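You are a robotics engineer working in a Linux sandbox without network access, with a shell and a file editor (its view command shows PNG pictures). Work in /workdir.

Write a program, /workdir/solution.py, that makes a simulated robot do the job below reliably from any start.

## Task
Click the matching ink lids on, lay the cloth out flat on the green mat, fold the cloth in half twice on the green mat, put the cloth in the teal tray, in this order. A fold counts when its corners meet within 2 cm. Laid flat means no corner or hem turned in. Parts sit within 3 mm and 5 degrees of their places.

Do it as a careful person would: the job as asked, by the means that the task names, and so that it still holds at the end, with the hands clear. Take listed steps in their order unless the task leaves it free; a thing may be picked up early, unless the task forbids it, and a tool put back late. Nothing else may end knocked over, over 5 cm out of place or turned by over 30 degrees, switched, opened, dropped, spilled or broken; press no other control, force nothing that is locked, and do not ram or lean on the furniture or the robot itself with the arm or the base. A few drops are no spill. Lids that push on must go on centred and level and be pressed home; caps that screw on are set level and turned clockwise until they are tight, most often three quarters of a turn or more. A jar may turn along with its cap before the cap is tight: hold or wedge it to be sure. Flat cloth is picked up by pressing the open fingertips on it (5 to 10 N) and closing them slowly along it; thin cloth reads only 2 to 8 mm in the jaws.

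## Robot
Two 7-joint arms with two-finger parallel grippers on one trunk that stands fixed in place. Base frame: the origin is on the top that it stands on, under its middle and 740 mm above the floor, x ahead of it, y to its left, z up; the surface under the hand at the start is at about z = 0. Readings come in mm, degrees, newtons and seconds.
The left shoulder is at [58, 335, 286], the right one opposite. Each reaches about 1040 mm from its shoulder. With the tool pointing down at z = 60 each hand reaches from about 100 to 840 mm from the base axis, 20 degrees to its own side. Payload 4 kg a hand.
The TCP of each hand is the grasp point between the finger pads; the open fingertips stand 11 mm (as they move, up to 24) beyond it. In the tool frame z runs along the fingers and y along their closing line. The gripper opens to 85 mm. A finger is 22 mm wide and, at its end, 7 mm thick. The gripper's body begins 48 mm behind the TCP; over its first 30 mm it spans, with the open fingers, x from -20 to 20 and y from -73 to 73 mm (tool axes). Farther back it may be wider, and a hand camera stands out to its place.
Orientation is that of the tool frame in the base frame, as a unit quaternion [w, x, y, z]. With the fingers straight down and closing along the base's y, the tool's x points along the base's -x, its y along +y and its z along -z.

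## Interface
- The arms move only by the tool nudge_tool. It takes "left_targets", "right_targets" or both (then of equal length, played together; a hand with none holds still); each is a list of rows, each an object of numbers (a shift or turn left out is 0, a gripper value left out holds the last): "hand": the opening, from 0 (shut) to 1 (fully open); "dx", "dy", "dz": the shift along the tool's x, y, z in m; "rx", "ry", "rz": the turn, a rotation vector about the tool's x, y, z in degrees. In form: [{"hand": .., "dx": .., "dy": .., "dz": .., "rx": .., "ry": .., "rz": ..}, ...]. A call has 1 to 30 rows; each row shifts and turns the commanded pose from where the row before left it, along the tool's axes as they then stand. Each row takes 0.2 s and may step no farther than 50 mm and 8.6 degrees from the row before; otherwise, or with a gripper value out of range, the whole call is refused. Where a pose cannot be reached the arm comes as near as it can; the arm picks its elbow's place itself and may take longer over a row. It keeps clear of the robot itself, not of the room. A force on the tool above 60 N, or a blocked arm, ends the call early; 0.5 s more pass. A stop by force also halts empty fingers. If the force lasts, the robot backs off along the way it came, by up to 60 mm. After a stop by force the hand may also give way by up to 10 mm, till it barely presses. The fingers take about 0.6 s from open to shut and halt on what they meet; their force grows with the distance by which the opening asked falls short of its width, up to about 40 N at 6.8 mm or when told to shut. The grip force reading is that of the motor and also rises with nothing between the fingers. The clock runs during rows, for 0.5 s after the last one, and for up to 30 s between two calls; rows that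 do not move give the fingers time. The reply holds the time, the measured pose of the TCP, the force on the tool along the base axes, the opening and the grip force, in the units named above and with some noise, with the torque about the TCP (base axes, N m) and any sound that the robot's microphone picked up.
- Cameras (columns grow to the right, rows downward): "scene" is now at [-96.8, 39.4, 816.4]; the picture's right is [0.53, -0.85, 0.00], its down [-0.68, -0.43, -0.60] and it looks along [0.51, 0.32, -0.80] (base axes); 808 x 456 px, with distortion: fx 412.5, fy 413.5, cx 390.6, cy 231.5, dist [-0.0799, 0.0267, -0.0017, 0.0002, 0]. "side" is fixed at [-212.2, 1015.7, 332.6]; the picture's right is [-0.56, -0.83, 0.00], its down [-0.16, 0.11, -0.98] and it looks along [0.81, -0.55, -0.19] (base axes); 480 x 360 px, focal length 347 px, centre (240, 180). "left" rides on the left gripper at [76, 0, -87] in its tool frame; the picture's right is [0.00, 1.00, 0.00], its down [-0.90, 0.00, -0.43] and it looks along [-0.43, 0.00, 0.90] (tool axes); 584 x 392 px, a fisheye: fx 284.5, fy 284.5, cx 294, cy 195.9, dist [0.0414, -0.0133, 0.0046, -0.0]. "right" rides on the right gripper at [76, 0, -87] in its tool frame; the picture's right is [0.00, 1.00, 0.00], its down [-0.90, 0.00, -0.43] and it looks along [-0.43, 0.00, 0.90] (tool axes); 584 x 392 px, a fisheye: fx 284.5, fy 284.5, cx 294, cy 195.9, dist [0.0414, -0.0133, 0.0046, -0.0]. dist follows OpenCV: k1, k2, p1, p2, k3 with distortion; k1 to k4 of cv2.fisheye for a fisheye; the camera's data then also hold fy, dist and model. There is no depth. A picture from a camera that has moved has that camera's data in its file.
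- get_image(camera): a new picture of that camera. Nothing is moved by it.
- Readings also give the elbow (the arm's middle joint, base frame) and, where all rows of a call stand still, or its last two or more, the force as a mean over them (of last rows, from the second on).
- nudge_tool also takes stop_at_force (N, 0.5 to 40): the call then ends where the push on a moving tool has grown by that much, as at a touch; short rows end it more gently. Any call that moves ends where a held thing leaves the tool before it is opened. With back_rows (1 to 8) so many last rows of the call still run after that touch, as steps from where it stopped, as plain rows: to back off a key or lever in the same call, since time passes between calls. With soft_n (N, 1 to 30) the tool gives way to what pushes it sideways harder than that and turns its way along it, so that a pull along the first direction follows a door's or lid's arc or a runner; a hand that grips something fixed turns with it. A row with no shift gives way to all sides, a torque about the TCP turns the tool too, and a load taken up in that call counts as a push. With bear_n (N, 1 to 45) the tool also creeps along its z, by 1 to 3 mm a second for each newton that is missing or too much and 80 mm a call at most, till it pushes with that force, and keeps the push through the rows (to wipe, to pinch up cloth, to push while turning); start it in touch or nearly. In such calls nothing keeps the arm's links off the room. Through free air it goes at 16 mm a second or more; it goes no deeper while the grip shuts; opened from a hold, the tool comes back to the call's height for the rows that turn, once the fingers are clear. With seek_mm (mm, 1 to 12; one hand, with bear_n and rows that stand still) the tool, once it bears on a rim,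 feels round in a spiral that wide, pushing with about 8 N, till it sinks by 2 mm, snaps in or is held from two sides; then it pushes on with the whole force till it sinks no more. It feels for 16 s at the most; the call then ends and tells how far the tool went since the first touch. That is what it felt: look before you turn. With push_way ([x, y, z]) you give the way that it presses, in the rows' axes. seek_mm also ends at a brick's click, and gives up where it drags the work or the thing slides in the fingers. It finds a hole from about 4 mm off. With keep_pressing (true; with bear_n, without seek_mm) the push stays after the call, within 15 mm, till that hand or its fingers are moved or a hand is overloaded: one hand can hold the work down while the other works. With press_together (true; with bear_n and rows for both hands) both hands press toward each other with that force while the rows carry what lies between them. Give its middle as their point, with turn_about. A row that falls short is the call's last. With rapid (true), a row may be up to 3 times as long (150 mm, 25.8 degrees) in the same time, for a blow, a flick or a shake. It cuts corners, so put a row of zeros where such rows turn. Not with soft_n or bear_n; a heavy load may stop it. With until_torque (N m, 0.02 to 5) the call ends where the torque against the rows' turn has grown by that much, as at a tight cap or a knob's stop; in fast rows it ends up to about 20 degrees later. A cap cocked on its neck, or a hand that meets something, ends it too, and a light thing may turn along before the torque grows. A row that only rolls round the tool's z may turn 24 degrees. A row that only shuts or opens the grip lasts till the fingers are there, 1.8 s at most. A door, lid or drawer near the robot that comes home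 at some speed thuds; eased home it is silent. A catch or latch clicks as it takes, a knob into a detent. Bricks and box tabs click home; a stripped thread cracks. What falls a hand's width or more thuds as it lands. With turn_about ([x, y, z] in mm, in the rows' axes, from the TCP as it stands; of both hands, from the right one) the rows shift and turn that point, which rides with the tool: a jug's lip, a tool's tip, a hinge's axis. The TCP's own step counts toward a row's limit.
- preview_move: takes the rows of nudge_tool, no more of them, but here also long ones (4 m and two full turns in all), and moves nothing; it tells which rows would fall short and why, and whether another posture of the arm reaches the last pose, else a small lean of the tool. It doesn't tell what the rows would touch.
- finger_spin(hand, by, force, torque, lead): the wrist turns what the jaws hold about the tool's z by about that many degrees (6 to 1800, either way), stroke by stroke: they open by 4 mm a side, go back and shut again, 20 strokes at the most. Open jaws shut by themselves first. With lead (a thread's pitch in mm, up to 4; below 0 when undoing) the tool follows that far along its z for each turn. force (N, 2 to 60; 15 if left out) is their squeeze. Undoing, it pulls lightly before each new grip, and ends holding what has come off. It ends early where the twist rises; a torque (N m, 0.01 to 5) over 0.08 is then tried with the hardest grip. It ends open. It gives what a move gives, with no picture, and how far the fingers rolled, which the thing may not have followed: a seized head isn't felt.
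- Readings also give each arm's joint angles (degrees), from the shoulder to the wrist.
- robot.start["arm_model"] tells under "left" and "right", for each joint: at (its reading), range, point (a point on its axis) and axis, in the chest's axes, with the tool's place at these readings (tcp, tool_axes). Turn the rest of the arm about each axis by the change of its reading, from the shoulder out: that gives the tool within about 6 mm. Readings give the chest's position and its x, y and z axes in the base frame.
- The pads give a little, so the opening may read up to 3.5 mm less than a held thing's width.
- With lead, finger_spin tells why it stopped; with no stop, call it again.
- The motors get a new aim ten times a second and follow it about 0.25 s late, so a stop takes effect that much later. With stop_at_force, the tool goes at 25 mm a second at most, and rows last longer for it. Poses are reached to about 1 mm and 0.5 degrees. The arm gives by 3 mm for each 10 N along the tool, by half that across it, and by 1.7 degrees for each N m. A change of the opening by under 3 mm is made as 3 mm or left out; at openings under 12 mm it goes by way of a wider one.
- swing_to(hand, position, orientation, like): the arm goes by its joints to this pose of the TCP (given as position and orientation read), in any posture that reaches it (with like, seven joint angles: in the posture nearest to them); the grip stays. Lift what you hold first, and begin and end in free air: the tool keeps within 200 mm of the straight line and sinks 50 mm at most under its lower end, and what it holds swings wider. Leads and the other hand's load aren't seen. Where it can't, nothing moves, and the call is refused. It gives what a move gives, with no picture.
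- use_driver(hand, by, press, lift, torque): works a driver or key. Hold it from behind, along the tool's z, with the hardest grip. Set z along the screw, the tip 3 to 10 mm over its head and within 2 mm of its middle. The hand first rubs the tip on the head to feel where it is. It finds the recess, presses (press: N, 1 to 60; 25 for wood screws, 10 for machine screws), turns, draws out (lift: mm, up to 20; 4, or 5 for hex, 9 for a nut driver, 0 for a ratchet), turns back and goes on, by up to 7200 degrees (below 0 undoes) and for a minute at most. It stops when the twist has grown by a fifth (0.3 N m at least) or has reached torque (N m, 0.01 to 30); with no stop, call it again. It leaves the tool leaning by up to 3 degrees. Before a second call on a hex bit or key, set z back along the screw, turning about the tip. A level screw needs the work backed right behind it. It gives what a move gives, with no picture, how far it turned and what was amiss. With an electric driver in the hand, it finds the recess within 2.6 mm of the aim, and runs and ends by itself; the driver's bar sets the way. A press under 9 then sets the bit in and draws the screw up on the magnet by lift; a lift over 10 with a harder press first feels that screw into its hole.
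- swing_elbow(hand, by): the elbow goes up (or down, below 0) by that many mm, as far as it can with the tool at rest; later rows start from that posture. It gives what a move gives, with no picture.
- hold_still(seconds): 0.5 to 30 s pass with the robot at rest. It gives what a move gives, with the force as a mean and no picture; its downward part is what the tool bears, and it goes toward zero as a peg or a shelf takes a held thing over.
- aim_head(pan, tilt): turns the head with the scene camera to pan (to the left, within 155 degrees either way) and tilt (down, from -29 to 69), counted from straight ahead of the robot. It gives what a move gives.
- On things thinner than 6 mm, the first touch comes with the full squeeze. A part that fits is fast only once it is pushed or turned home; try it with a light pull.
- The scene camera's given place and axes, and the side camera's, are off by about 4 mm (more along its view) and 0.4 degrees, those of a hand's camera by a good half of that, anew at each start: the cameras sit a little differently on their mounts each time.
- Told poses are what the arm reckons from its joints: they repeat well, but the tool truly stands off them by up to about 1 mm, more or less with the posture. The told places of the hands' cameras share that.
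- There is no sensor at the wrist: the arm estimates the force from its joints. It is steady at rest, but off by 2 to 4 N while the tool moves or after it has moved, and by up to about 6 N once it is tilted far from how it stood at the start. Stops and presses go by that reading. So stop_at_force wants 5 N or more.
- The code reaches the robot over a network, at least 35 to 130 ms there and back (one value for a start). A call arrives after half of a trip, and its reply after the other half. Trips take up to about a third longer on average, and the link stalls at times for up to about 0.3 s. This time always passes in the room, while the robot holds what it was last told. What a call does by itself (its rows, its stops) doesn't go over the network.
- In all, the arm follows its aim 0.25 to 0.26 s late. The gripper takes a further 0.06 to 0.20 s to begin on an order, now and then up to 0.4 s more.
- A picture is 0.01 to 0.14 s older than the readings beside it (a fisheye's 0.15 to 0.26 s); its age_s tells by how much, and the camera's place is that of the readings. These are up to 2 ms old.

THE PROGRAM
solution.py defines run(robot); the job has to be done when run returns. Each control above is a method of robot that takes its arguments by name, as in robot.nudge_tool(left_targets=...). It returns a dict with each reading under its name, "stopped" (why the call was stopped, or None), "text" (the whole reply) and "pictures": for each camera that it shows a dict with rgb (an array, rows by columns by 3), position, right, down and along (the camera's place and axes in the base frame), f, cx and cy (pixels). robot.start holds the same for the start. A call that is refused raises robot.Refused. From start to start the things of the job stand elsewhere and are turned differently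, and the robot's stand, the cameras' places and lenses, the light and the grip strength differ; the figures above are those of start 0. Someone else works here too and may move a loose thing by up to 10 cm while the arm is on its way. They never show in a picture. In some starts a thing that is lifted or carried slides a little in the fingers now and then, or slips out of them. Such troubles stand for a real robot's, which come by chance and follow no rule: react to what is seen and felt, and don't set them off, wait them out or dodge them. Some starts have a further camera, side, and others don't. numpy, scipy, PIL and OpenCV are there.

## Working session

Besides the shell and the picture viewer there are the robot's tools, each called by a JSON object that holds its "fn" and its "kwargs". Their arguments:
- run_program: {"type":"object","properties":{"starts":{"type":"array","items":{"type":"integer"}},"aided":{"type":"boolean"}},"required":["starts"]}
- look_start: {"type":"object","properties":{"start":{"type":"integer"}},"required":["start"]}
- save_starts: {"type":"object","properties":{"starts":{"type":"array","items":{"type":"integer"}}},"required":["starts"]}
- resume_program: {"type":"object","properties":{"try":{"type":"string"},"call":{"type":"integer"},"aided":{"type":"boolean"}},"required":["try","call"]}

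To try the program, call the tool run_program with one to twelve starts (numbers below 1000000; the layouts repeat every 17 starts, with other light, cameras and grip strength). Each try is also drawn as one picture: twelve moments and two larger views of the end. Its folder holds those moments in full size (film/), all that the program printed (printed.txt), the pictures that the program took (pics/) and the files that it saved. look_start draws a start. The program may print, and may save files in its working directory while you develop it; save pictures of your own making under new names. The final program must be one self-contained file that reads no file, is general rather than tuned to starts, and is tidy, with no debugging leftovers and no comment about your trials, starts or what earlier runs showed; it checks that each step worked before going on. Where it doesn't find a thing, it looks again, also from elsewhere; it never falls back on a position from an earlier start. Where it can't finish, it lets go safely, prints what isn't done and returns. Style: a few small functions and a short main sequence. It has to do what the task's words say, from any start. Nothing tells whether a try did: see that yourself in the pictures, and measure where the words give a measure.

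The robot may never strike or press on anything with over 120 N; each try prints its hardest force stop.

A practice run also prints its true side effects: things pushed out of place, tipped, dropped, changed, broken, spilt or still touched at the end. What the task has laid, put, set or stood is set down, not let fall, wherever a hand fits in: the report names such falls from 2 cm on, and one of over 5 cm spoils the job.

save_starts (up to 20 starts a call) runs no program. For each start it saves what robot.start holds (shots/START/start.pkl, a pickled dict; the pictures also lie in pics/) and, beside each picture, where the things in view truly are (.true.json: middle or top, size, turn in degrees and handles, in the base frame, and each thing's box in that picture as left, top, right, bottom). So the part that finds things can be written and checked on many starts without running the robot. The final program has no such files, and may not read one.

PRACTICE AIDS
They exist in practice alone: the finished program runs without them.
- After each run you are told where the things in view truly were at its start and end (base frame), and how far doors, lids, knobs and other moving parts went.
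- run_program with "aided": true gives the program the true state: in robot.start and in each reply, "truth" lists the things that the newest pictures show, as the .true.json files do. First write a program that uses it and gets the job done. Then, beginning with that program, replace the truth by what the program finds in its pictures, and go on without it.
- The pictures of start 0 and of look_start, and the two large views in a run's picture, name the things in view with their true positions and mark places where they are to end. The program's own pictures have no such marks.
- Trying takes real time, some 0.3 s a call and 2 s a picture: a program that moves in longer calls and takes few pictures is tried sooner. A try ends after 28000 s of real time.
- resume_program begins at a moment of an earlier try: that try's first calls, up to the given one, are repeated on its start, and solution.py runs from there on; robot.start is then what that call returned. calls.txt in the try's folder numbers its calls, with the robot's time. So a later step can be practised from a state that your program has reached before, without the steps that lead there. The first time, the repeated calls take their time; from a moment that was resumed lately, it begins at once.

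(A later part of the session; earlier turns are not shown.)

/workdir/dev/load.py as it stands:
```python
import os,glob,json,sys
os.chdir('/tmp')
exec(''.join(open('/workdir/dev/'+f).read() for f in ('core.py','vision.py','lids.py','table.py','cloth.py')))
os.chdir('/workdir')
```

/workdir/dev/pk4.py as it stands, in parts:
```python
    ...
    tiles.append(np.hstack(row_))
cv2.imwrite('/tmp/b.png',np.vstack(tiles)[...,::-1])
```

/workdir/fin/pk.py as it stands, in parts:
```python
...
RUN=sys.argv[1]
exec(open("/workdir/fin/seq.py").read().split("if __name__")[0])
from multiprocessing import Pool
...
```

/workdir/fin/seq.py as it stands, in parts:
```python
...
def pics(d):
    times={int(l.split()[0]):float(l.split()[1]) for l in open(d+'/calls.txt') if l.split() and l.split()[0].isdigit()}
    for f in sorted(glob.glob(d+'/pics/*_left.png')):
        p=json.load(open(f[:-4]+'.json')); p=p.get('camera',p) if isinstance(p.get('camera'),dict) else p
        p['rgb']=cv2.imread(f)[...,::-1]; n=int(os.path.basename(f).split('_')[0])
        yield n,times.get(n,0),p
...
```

{"fn": "run_program", "kwargs": {"starts": [85,86,87,89,90,91,92,93,94,95]}}

```text
start 85: the program ran to its end; ended at 1010 s after 437 calls; force stops 0; side effects: none; picture: runs/132_start85/film.png
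truly, at the start (base frame, mm): ink pad block middle [408.0, 327.0, 13.0], turned -143.0 degrees; red ink pad lid middle [236.0, 298.0, 8.0], turned -52.0 degrees; green ink pad lid middle [386.0, 438.0, 8.0], turned -139.0 degrees; blue ink pad lid middle [291.0, 369.0, 8.0], turned 104.0 degrees; cloth middle [532.0, 186.0, 18.0], its own corners [[568.0, 146.0, 3.0], [477.0, 77.0, 9.0], [415.0, 255.0, 1.0], [614.0, 254.0, 40.0]], 28% lying open; green mat top [677.0, 500.0, 2.0], turned -135.0 degrees; cloth tray top [847.0, 781.0, 4.0], turned -138.0 degrees
truly, at the end (base frame, mm): ink pad block middle [404.0, 323.0, 13.0], turned -143.0 degrees; red ink pad lid middle [455.0, 362.0, 25.0], turned -53.0 degrees; green ink pad lid middle [404.0, 323.0, 25.0], turned -143.0 degrees; blue ink pad lid middle [352.0, 285.0, 25.0], turned 128.0 degrees; cloth middle [583.0, 262.0, 11.0], its own corners [[745.0, 162.0, 18.0], [563.0, 248.0, 1.0], [492.0, 380.0, 6.0], [545.0, 336.0, 4.0]], 30% lying open; green mat top [677.0, 500.0, 2.0], turned -135.0 degrees; cloth tray top [847.0, 781.0, 4.0], turned -138.0 degrees
Laying the cloth out anew, as the first fold is crooked.
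Not done, as the cloth will not lie flat in good time: the cloth is not folded in the tray; the ink pads may be out of place

start 86: the program ran to its end; ended at 406 s after 192 calls; force stops 0; side effects: none; picture: runs/132_start86/film.png
truly, at the start (base frame, mm): ink pad block middle [363.0, 317.0, 13.0], turned 52.0 degrees; red ink pad lid middle [507.0, 352.0, 8.0], turned 130.0 degrees; green ink pad lid middle [449.0, 441.0, 9.0], turned -60.0 degrees; blue ink pad lid middle [233.0, 311.0, 8.0], turned -33.0 degrees; cloth middle [550.0, 144.0, 18.0], its own corners [[617.0, 91.0, 1.0], [548.0, 20.0, 1.0], [426.0, 128.0, 15.0], [573.0, 268.0, 2.0]], 36% lying open; green mat top [677.0, 500.0, 2.0], turned -135.0 degrees; cloth tray top [901.0, 737.0, 4.0], turned -135.0 degrees
truly, at the end (base frame, mm): ink pad block middle [364.0, 317.0, 13.0], turned 52.0 degrees; red ink pad lid middle [325.0, 267.0, 25.0], turned 142.0 degrees; green ink pad lid middle [364.0, 317.0, 25.0], turned -38.0 degrees; blue ink pad lid middle [404.0, 368.0, 25.0], turned 52.0 degrees; cloth middle [912.0, 751.0, 9.0], its own corners [[817.0, 756.0, 7.0], [814.0, 750.0, 15.0], [813.0, 750.0, 17.0], [815.0, 757.0, 5.0]], 26% lying open; green mat top [677.0, 500.0, 2.0], turned -135.0 degrees; cloth tray top [901.0, 737.0, 4.0], turned -135.0 degrees

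start 87: the program ran to its end; ended at 461 s after 242 calls; force stops 0; side effects: none; picture: runs/132_start87/film.png
truly, at the start (base frame, mm): ink pad block middle [448.0, 412.0, 14.0], turned -151.0 degrees; red ink pad lid middle [294.0, 367.0, 8.0], turned -138.0 degrees; green ink pad lid middle [371.0, 479.0, 8.0], turned 5.0 degrees; blue ink pad lid middle [190.0, 344.0, 8.0], turned -15.0 degrees; cloth middle [503.0, 239.0, 19.0], its own corners [[552.0, 176.0, 1.0], [464.0, 150.0, 3.0], [380.0, 269.0, 22.0], [561.0, 263.0, 3.0]], 23% lying open; green mat top [641.0, 535.0, 2.0], turned -135.0 degrees; cloth tray top [830.0, 792.0, 4.0], turned -133.0 degrees
truly, at the end (base frame, mm): ink pad block middle [447.0, 414.0, 14.0], turned -150.0 degrees; red ink pad lid middle [502.0, 445.0, 28.0], turned -149.0 degrees; green ink pad lid middle [447.0, 414.0, 27.0], turned 30.0 degrees; blue ink pad lid middle [391.0, 382.0, 26.0], turned 29.0 degrees; cloth middle [828.0, 792.0, 8.0], its own corners [[727.0, 766.0, 7.0], [737.0, 767.0, 10.0], [742.0, 770.0, 17.0], [728.0, 770.0, 5.0]], 27% lying open; green mat top [641.0, 535.0, 2.0], turned -135.0 degrees; cloth tray top [830.0, 792.0, 4.0], turned -133.0 degrees

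start 89: the program ran to its end; ended at 954 s after 524 calls; force stops 0; side effects: none; picture: runs/132_start89/film.png
truly, at the start (base frame, mm): ink pad block middle [404.0, 295.0, 13.0], turned -137.0 degrees; red ink pad lid middle [287.0, 338.0, 8.0], turned 115.0 degrees; green ink pad lid middle [426.0, 419.0, 8.0], turned -146.0 degrees; blue ink pad lid middle [328.0, 399.0, 8.0], turned 117.0 degrees; cloth middle [553.0, 163.0, 17.0], its own corners [[583.0, 116.0, 3.0], [492.0, 55.0, 20.0], [439.0, 244.0, 17.0], [622.0, 190.0, 38.0]], 26% lying open; green mat top [677.0, 500.0, 2.0], turned -135.0 degrees; cloth tray top [878.0, 755.0, 4.0], turned -138.0 degrees
truly, at the end (base frame, mm): ink pad block middle [397.0, 296.0, 13.0], turned -137.0 degrees; red ink pad lid middle [443.0, 340.0, 25.0], turned 133.0 degrees; green ink pad lid middle [397.0, 296.0, 25.0], turned -136.0 degrees; blue ink pad lid middle [350.0, 252.0, 25.0], turned 133.0 degrees; cloth middle [486.0, -127.0, 22.0], its own corners [[381.0, -138.0, 5.0], [425.0, -133.0, 17.0], [415.0, -154.0, 9.0], [387.0, -142.0, 7.0]], 24% lying open; green mat top [677.0, 500.0, 2.0], turned -135.0 degrees; cloth tray top [371.0, -127.0, 4.0], turned 165.0 degrees; teal tray middle [371.0, -127.0, 13.0], turned 165.0 degrees
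Laying the cloth out anew, as the corners of the second fold do not meet.
Laying the cloth out anew, as the folds came apart on the way to the tray.
Not done, as the cloth will not lie flat in good time: the cloth is not folded in the tray; the ink pads may be out of place

start 90: the program ran to its end; ended at 368 s after 191 calls; force stops 0; side effects: none; picture: runs/132_start90/film.png
truly, at the start (base frame, mm): ink pad block middle [419.0, 309.0, 13.0], turned -136.0 degrees; red ink pad lid middle [306.0, 335.0, 8.0], turned 18.0 degrees; green ink pad lid middle [405.0, 440.0, 8.0], turned -148.0 degrees; blue ink pad lid middle [335.0, 404.0, 8.0], turned 142.0 degrees; cloth middle [570.0, 156.0, 17.0], its own corners [[628.0, 110.0, 1.0], [542.0, 54.0, 1.0], [456.0, 177.0, 9.0], [624.0, 246.0, 3.0]], 33% lying open; green mat top [677.0, 500.0, 2.0], turned -135.0 degrees; cloth tray top [885.0, 737.0, 4.0], turned -135.0 degrees
truly, at the end (base frame, mm): ink pad block middle [419.0, 318.0, 13.0], turned -135.0 degrees; red ink pad lid middle [465.0, 363.0, 25.0], turned 44.0 degrees; green ink pad lid middle [419.0, 318.0, 25.0], turned -135.0 degrees; blue ink pad lid middle [374.0, 273.0, 25.0], turned 134.0 degrees; cloth middle [885.0, 727.0, 8.0], its own corners [[787.0, 704.0, 6.0], [791.0, 703.0, 13.0], [791.0, 706.0, 13.0], [787.0, 707.0, 5.0]], 27% lying open; green mat top [677.0, 500.0, 2.0], turned -135.0 degrees; cloth tray top [885.0, 737.0, 4.0], turned -135.0 degrees

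start 91: the program ran to its end; ended at 559 s after 266 calls; force stops 0; side effects: none; picture: runs/132_start91/film.png
truly, at the start (base frame, mm): ink pad block middle [422.0, 308.0, 13.0], turned -132.0 degrees; red ink pad lid middle [294.0, 296.0, 8.0], turned -1.0 degrees; green ink pad lid middle [398.0, 469.0, 8.0], turned -170.0 degrees; blue ink pad lid middle [345.0, 378.0, 8.0], turned -127.0 degrees; cloth middle [510.0, 174.0, 19.0], its own corners [[578.0, 130.0, 1.0], [493.0, 73.0, 1.0], [384.0, 180.0, 1.0], [574.0, 274.0, 2.0]], 32% lying open; green mat top [677.0, 500.0, 2.0], turned -135.0 degrees; cloth tray top [897.0, 734.0, 4.0], turned -132.0 degrees
truly, at the end (base frame, mm): ink pad block middle [422.0, 311.0, 13.0], turned -132.0 degrees; red ink pad lid middle [465.0, 359.0, 25.0], turned 48.0 degrees; green ink pad lid middle [422.0, 311.0, 25.0], turned -133.0 degrees; blue ink pad lid middle [378.0, 264.0, 25.0], turned -133.0 degrees; cloth middle [908.0, 758.0, 8.0], its own corners [[810.0, 760.0, 6.0], [809.0, 760.0, 8.0], [812.0, 761.0, 10.0], [812.0, 763.0, 5.0]], 26% lying open; green mat top [677.0, 500.0, 2.0], turned -135.0 degrees; cloth tray top [897.0, 734.0, 4.0], turned -132.0 degrees

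start 92: the program ran to its end; ended at 586 s after 266 calls; force stops 1, the hardest at 60 N; side effects: none; picture: runs/132_start92/film.png
truly, at the start (base frame, mm): ink pad block middle [414.0, 316.0, 13.0], turned 54.0 degrees; red ink pad lid middle [252.0, 330.0, 8.0], turned 32.0 degrees; green ink pad lid middle [414.0, 436.0, 8.0], turned -145.0 degrees; blue ink pad lid middle [362.0, 386.0, 8.0], turned -162.0 degrees; cloth middle [538.0, 204.0, 19.0], its own corners [[587.0, 141.0, 1.0], [499.0, 115.0, 3.0], [416.0, 234.0, 22.0], [596.0, 227.0, 3.0]], 23% lying open; green mat top [677.0, 500.0, 2.0], turned -135.0 degrees; cloth tray top [885.0, 737.0, 4.0], turned -135.0 degrees
truly, at the end (base frame, mm): ink pad block middle [412.0, 318.0, 13.0], turned 54.0 degrees; red ink pad lid middle [374.0, 266.0, 25.0], turned 55.0 degrees; green ink pad lid middle [412.0, 318.0, 25.0], turned -126.0 degrees; blue ink pad lid middle [449.0, 370.0, 25.0], turned -126.0 degrees; cloth middle [881.0, 728.0, 8.0], its own corners [[790.0, 712.0, 17.0], [781.0, 714.0, 5.0], [782.0, 707.0, 16.0], [786.0, 703.0, 16.0]], 27% lying open; green mat top [677.0, 500.0, 2.0], turned -135.0 degrees; cloth tray top [885.0, 737.0, 4.0], turned -135.0 degrees

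start 93: the program ran to its end; ended at 973 s after 442 calls; force stops 0; side effects: none; picture: runs/132_start93/film.png
truly, at the start (base frame, mm): ink pad block middle [417.0, 302.0, 13.0], turned -133.0 degrees; red ink pad lid middle [298.0, 323.0, 8.0], turned 101.0 degrees; green ink pad lid middle [417.0, 412.0, 8.0], turned 107.0 degrees; blue ink pad lid middle [339.0, 392.0, 8.0], turned -154.0 degrees; cloth middle [592.0, 162.0, 18.0], its own corners [[632.0, 98.0, 1.0], [537.0, 74.0, 1.0], [471.0, 210.0, 1.0], [685.0, 295.0, 20.0]], 32% lying open; green mat top [677.0, 500.0, 2.0], turned -135.0 degrees; cloth tray top [892.0, 745.0, 4.0], turned -135.0 degrees
truly, at the end (base frame, mm): ink pad block middle [417.0, 302.0, 13.0], turned -133.0 degrees; red ink pad lid middle [461.0, 349.0, 25.0], turned 137.0 degrees; green ink pad lid middle [417.0, 302.0, 25.0], turned 137.0 degrees; blue ink pad lid middle [374.0, 255.0, 25.0], turned -133.0 degrees; cloth middle [570.0, 39.0, 6.0], its own corners [[482.0, 116.0, 1.0], [733.0, 160.0, 1.0], [457.0, 97.0, 2.0], [517.0, -126.0, 14.0]], 48% lying open; green mat top [677.0, 500.0, 2.0], turned -135.0 degrees; cloth tray top [892.0, 745.0, 4.0], turned -135.0 degrees
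Laying the cloth out anew, as the first fold is crooked.
Laying the cloth out anew, as the first fold is rucked.
Not done, as the cloth will not lie flat in good time: the cloth is not folded in the tray; the ink pads may be out of place

start 94: the program ran to its end; ended at 984 s after 466 calls; force stops 0; side effects: none; picture: runs/132_start94/film.png
truly, at the start (base frame, mm): ink pad block middle [502.0, 384.0, 14.0], turned -114.0 degrees; red ink pad lid middle [327.0, 316.0, 8.0], turned -136.0 degrees; green ink pad lid middle [408.0, 451.0, 8.0], turned 137.0 degrees; blue ink pad lid middle [285.0, 251.0, 8.0], turned -65.0 degrees; cloth middle [538.0, 204.0, 19.0], its own corners [[587.0, 141.0, 1.0], [499.0, 115.0, 3.0], [416.0, 234.0, 22.0], [596.0, 227.0, 3.0]], 23% lying open; green mat top [677.0, 500.0, 2.0], turned -135.0 degrees; cloth tray top [885.0, 737.0, 4.0], turned -135.0 degrees
truly, at the end (base frame, mm): ink pad block middle [380.0, 357.0, 13.0], turned -114.0 degrees; red ink pad lid middle [406.0, 415.0, 25.0], turned -112.0 degrees; green ink pad lid middle [380.0, 357.0, 25.0], turned 157.0 degrees; blue ink pad lid middle [354.0, 298.0, 25.0], turned -24.0 degrees; cloth middle [671.0, 535.0, 8.0], its own corners [[671.0, 435.0, 7.0], [666.0, 441.0, 13.0], [705.0, 441.0, 14.0], [654.0, 445.0, 6.0]], 28% lying open; green mat top [677.0, 500.0, 2.0], turned -135.0 degrees; cloth tray top [885.0, 737.0, 4.0], turned -135.0 degrees
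Laying the cloth out anew, as the first fold is crooked.
Laying the cloth out anew, as the corners of the second fold do not meet.
Laying the cloth out anew, as the corners of the second fold do not meet.
Not done, as the cloth will not lie flat in good time: the cloth is not folded in the tray; the ink pads may be out of place

start 95: the program ran to its end; ended at 960 s after 441 calls; force stops 1, the hardest at 60 N; side effects: none; picture: runs/132_start95/film.png
truly, at the start (base frame, mm): ink pad block middle [513.0, 379.0, 14.0], turned -152.0 degrees; red ink pad lid middle [368.0, 305.0, 8.0], turned -86.0 degrees; green ink pad lid middle [391.0, 399.0, 8.0], turned -25.0 degrees; blue ink pad lid middle [271.0, 349.0, 8.0], turned 145.0 degrees; cloth middle [538.0, 204.0, 19.0], its own corners [[587.0, 141.0, 1.0], [499.0, 115.0, 3.0], [416.0, 234.0, 22.0], [596.0, 227.0, 3.0]], 23% lying open; green mat top [677.0, 500.0, 2.0], turned -135.0 degrees; cloth tray top [885.0, 737.0, 4.0], turned -135.0 degrees
truly, at the end (base frame, mm): ink pad block middle [398.0, 334.0, 13.0], turned -152.0 degrees; red ink pad lid middle [455.0, 364.0, 25.0], turned 28.0 degrees; green ink pad lid middle [398.0, 334.0, 25.0], turned 28.0 degrees; blue ink pad lid middle [341.0, 304.0, 25.0], turned 117.0 degrees; cloth middle [668.0, 534.0, 7.0], its own corners [[668.0, 436.0, 10.0], [663.0, 442.0, 9.0], [662.0, 439.0, 3.0], [657.0, 436.0, 21.0]], 26% lying open; green mat top [677.0, 500.0, 2.0], turned -135.0 degrees; cloth tray top [885.0, 737.0, 4.0], turned -135.0 degrees
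Laying the cloth out anew, as the corners of the second fold do not meet.
Laying the cloth out anew, as the corners of the second fold do not meet.
Not done, as the cloth will not lie flat in good time: the cloth is not folded in the tray; the ink pads may be out of place
```

```bash
cd /workdir; timeout 200 python3 fin/pk.py 132
```

```text
132_start86 208 yaw91.9 hem[  3. 239.] seen[240. 162.] bey[8.  2.4] lines[0.011 0.018] rectTrue size[167. 144.] okTrue
132_start87 214 yaw87.9 hem[ 17. 246.] seen[234. 160.] bey[1. 5.] lines[0.018 0.024] rectTrue size[165. 141.] okTrue
132_start89 187 yaw88.3 hem[ 11. 241.] seen[238. 173.] bey[9. 7.] lines[0.276 0.293] rectTrue size[171. 148.] okFalse
132_start89 369 yaw89.7 hem[ 12. 244.] seen[233. 163.] bey[11.4  3.6] lines[0.028 0.034] rectTrue size[163. 150.] okTrue
132_start90 204 yaw90.5 hem[  5. 240.] seen[236. 159.] bey[3.7 0. ] lines[0.02 0.02] rectTrue size[162. 142.] okTrue
132_start91 288 yaw88.6 hem[  6. 246.] seen[234. 162.] bey[2.6 6.4] lines[0.015 0.026] rectTrue size[168. 146.] okTrue
132_start92 291 yaw90.4 hem[ 10. 245.] seen[230. 160.] bey[7.4 0. ] lines[0.015 0.022] rectTrue size[161. 142.] okTrue
132_start94 318 yaw95.7 hem[  5. 239.] seen[243. 165.] bey[14.   3.5] lines[0.207 0.285] rectTrue size[166. 149.] okFalse
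132_start94 515 yaw93.2 hem[ -5. 241.] seen[238. 159.] bey[21.8  0. ] lines[0.011 0.224] rectFalse size[164. 158.] okFalse
132_start95 248 yaw90.9 hem[  4. 239.] seen[238. 162.] bey[17.   3.1] lines[0.019 0.043] rectTrue size[169. 146.] okFalse
132_start95 488 yaw91.2 hem[  5. 244.] seen[234. 163.] bey[6.7 9.1] lines[0.028 0.032] rectFalse size[169. 150.] okFalse
```

View /tmp/a.png

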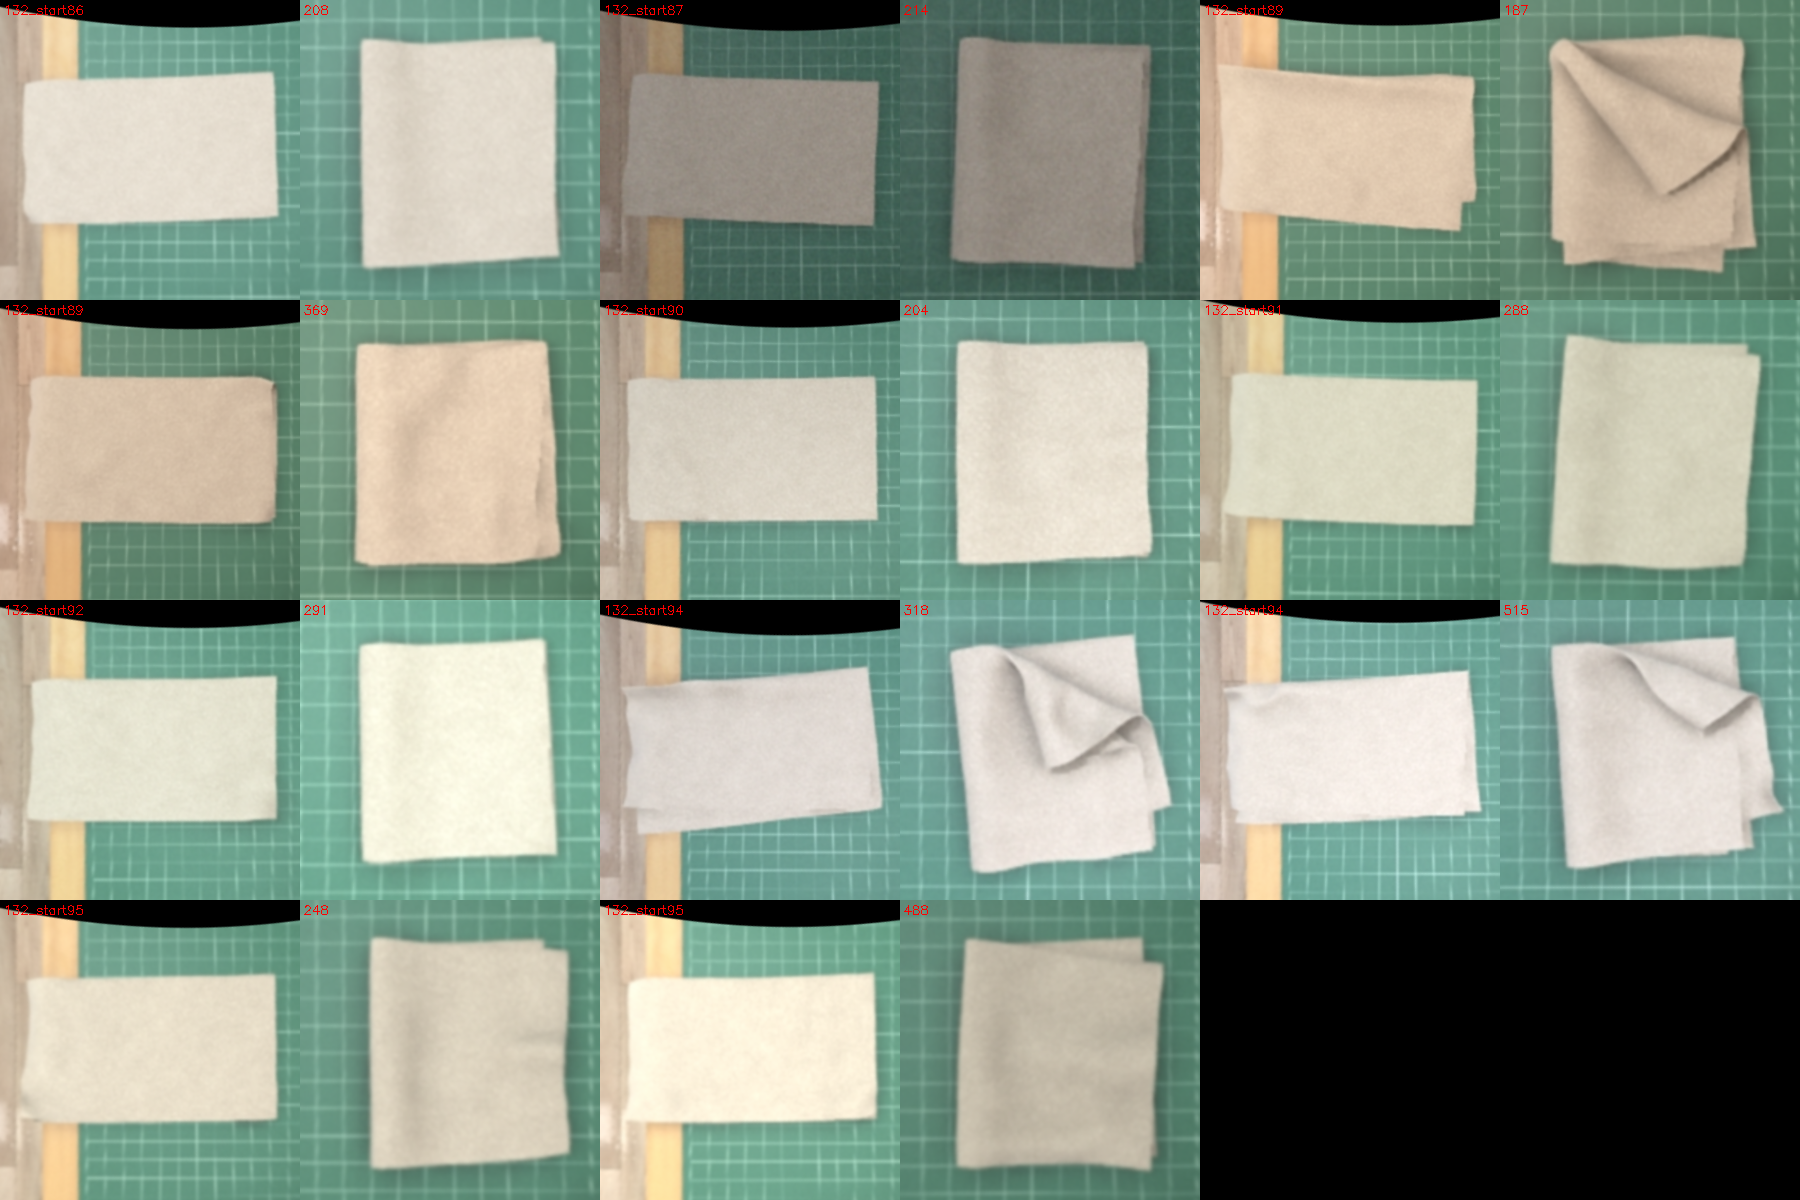

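View /workdir/runs/132_start89/film.png

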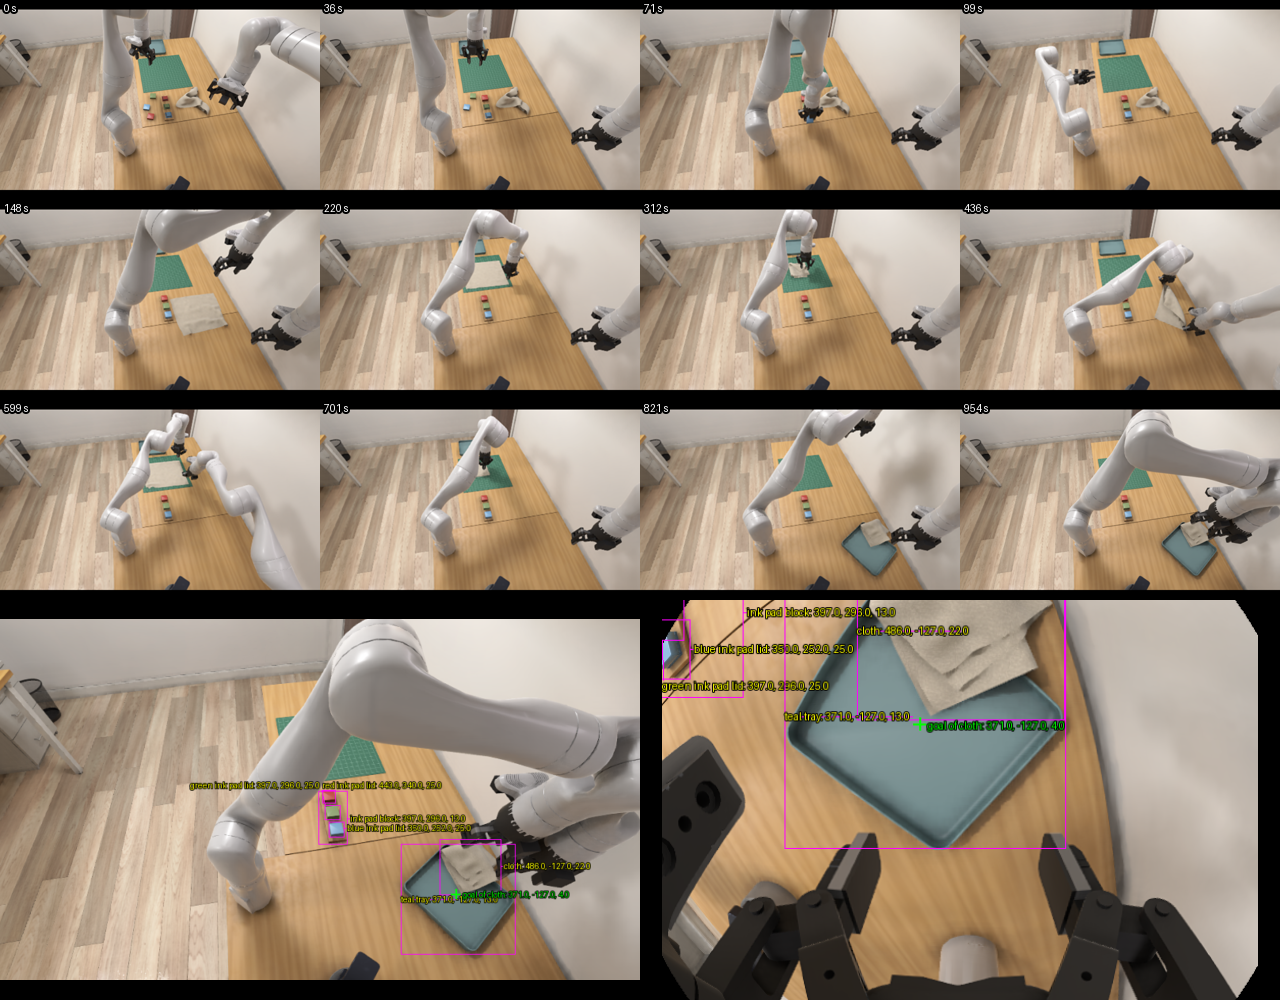

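```bash
cd /workdir; cat fin/seq.py; ls runs/132_start89/pics | grep png | tail -22; grep -n "" runs/132_start89/calls.txt | sed -n '365,525p' | cut -c1-150 | grep -i "image\|stop" | head -60
```

```text
# python3 fin/seq.py RUN_N t_lo t_hi size : looks at the cloth, in the mat's axes
import sys,glob,json,re,os
exec(open('/workdir/fin/solution.py').read())
def pics(d):
    times={int(l.split()[0]):float(l.split()[1]) for l in open(d+'/calls.txt') if l.split() and l.split()[0].isdigit()}
    for f in sorted(glob.glob(d+'/pics/*_left.png')):
        p=json.load(open(f[:-4]+'.json')); p=p.get('camera',p) if isinstance(p.get('camera'),dict) else p
        p['rgb']=cv2.imread(f)[...,::-1]; n=int(os.path.basename(f).split('_')[0])
        yield n,times.get(n,0),p
def getmat(d):
    mat=None
    for n,t,p in pics(d):
        if 0<n<6: mat=green_thing(p,way(45)*850 if mat is None else mat.middle,2,(300,460)) or mat
    return mat
def getcloth(p,mat,z=4):
    eye=np.array(p['position']); al=np.array(p['along']); d=np.array(p['down']); ray=al*np.cos(np.radians(16))-d*np.sin(np.radians(16))
    xy=(eye+ray*(z-eye[2])/ray[2])[:2]
    v=View(p,xy,300,z,1.5); m=cloth_mask(v,mat)
    return None if m is None else Cloth(v,m)
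def tile(p,c,S,text,span=460):
    gr=span/S; v=View(p,c,span*0.72,4,gr); n=v.rgb.shape[0]
    im=np.ascontiguousarray(np.clip(v.rgb,0,255).astype(np.uint8)[::-1]); o=(n-S)//2
    im=cv2.warpAffine(im,cv2.getRotationMatrix2D((n/2,n/2),45,1),(n,n))[o:o+S,o:o+S].copy()
    cv2.putText(im,text,(3,14),0,0.42,(255,0,0),1); return im
def sheet(tiles,S,path):
    n=1800//S
    while len(tiles)%n: tiles.append(tiles[0]*0)
    cv2.imwrite(path,np.vstack([np.hstack(tiles[i:i+n]) for i in range(0,len(tiles),n)])[...,::-1])
if __name__=='__main__':
    d='runs/%s_start%s'%tuple(sys.argv[1].split('_')); S=int(sys.argv[4]); mat=getmat(d); tiles=[]
    for n,t,p in pics(d):
        if float(sys.argv[2])<=t<=float(sys.argv[3]) and p['position'][2]>250:
            c=getcloth(p,mat)
            if c and c.whole: tiles.append(tile(p,c.middle,S,f'{n} t{t:.0f} {mat.own(c.middle).round().astype(int).tolist()} {100*c.area/CLOTH.prod():.0f}%'))
    sheet(tiles,S,sys.argv[5])
431_left.png
433_left.png
435_left.png
437_left.png
440_left.png
442_left.png
444_left.png
453_left.png
462_left.png
471_left.png
480_left.png
490_left.png
499_left.png
508_left.png
517_left.png
522_left.png
528_left.png
534_left.png
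543_left.png
552_left.png
561_left.png
570_left.png
365:365 768.7 s get_image
367:367 773.0 s get_image
382:382 805.9 s get_image
384:384 808.2 s get_image
386:386 812.0 s get_image
388:388 814.8 s get_image
390:390 817.5 s get_image
392:392 820.7 s get_image
394:394 824.5 s get_image
396:396 826.1 s get_image
405:405 835.0 s get_image
414:414 844.1 s get_image
423:423 853.9 s get_image
432:432 863.1 s get_image
441:441 872.7 s get_image
450:450 882.0 s get_image
459:459 891.4 s get_image
468:468 900.5 s get_image
473:473 904.4 s get_image
479:479 909.9 s get_image
484:484 913.9 s get_image
493:493 923.0 s get_image
502:502 932.4 s get_image
511:511 941.7 s get_image
520:520 950.4 s get_image
```

```bash
cd /workdir; ls runs/132_start89/pics | grep left.png | tr '\n' ' ' | tail -c 520; echo; python3 - <<'E'
exec(open("/workdir/fin/seq.py").read().split("if __name__")[0])
d='runs/132_start89'; P=[(n,p) for n,t,p in pics(d) if 365<=n<=445]
ims=[]
for n,p in P:
    im=np.ascontiguousarray(p['rgb']); cv2.putText(im,str(n),(5,25),0,0.9,(255,0,0),2); ims.append(cv2.resize(im,(438,294)))
while len(ims)%4: ims.append(ims[0]*0)
cv2.imwrite('/tmp/b.png',np.vstack([np.hstack(ims[i:i+4]) for i in range(0,len(ims),4)])[...,::-1])
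E
sed -n '330,384p' runs/132_start89/calls.txt | cut -c1-120 | grep -v nudge
```

```text
342_left.png 354_left.png 369_left.png 371_left.png 373_left.png 375_left.png 384_left.png 386_left.png 388_left.png 390_left.png 401_left.png 403_left.png 405_left.png 407_left.png 409_left.png 411_left.png 413_left.png 429_left.png 431_left.png 433_left.png 435_left.png 437_left.png 440_left.png 442_left.png 444_left.png 453_left.png 462_left.png 471_left.png 480_left.png 490_left.png 499_left.png 508_left.png 517_left.png 522_left.png 528_left.png 534_left.png 543_left.png 552_left.png 561_left.png 570_left.png 
330 713.6 s get_image
339 728.1 s get_image
341 730.1 s get_image
343 731.4 s get_image
345 733.6 s get_image
355 756.9 s get_image
357 759.2 s get_image
359 760.5 s get_image
361 763.2 s get_image
363 765.6 s get_image
365 768.7 s get_image
367 773.0 s get_image
382 805.9 s get_image
384 808.2 s get_image
```

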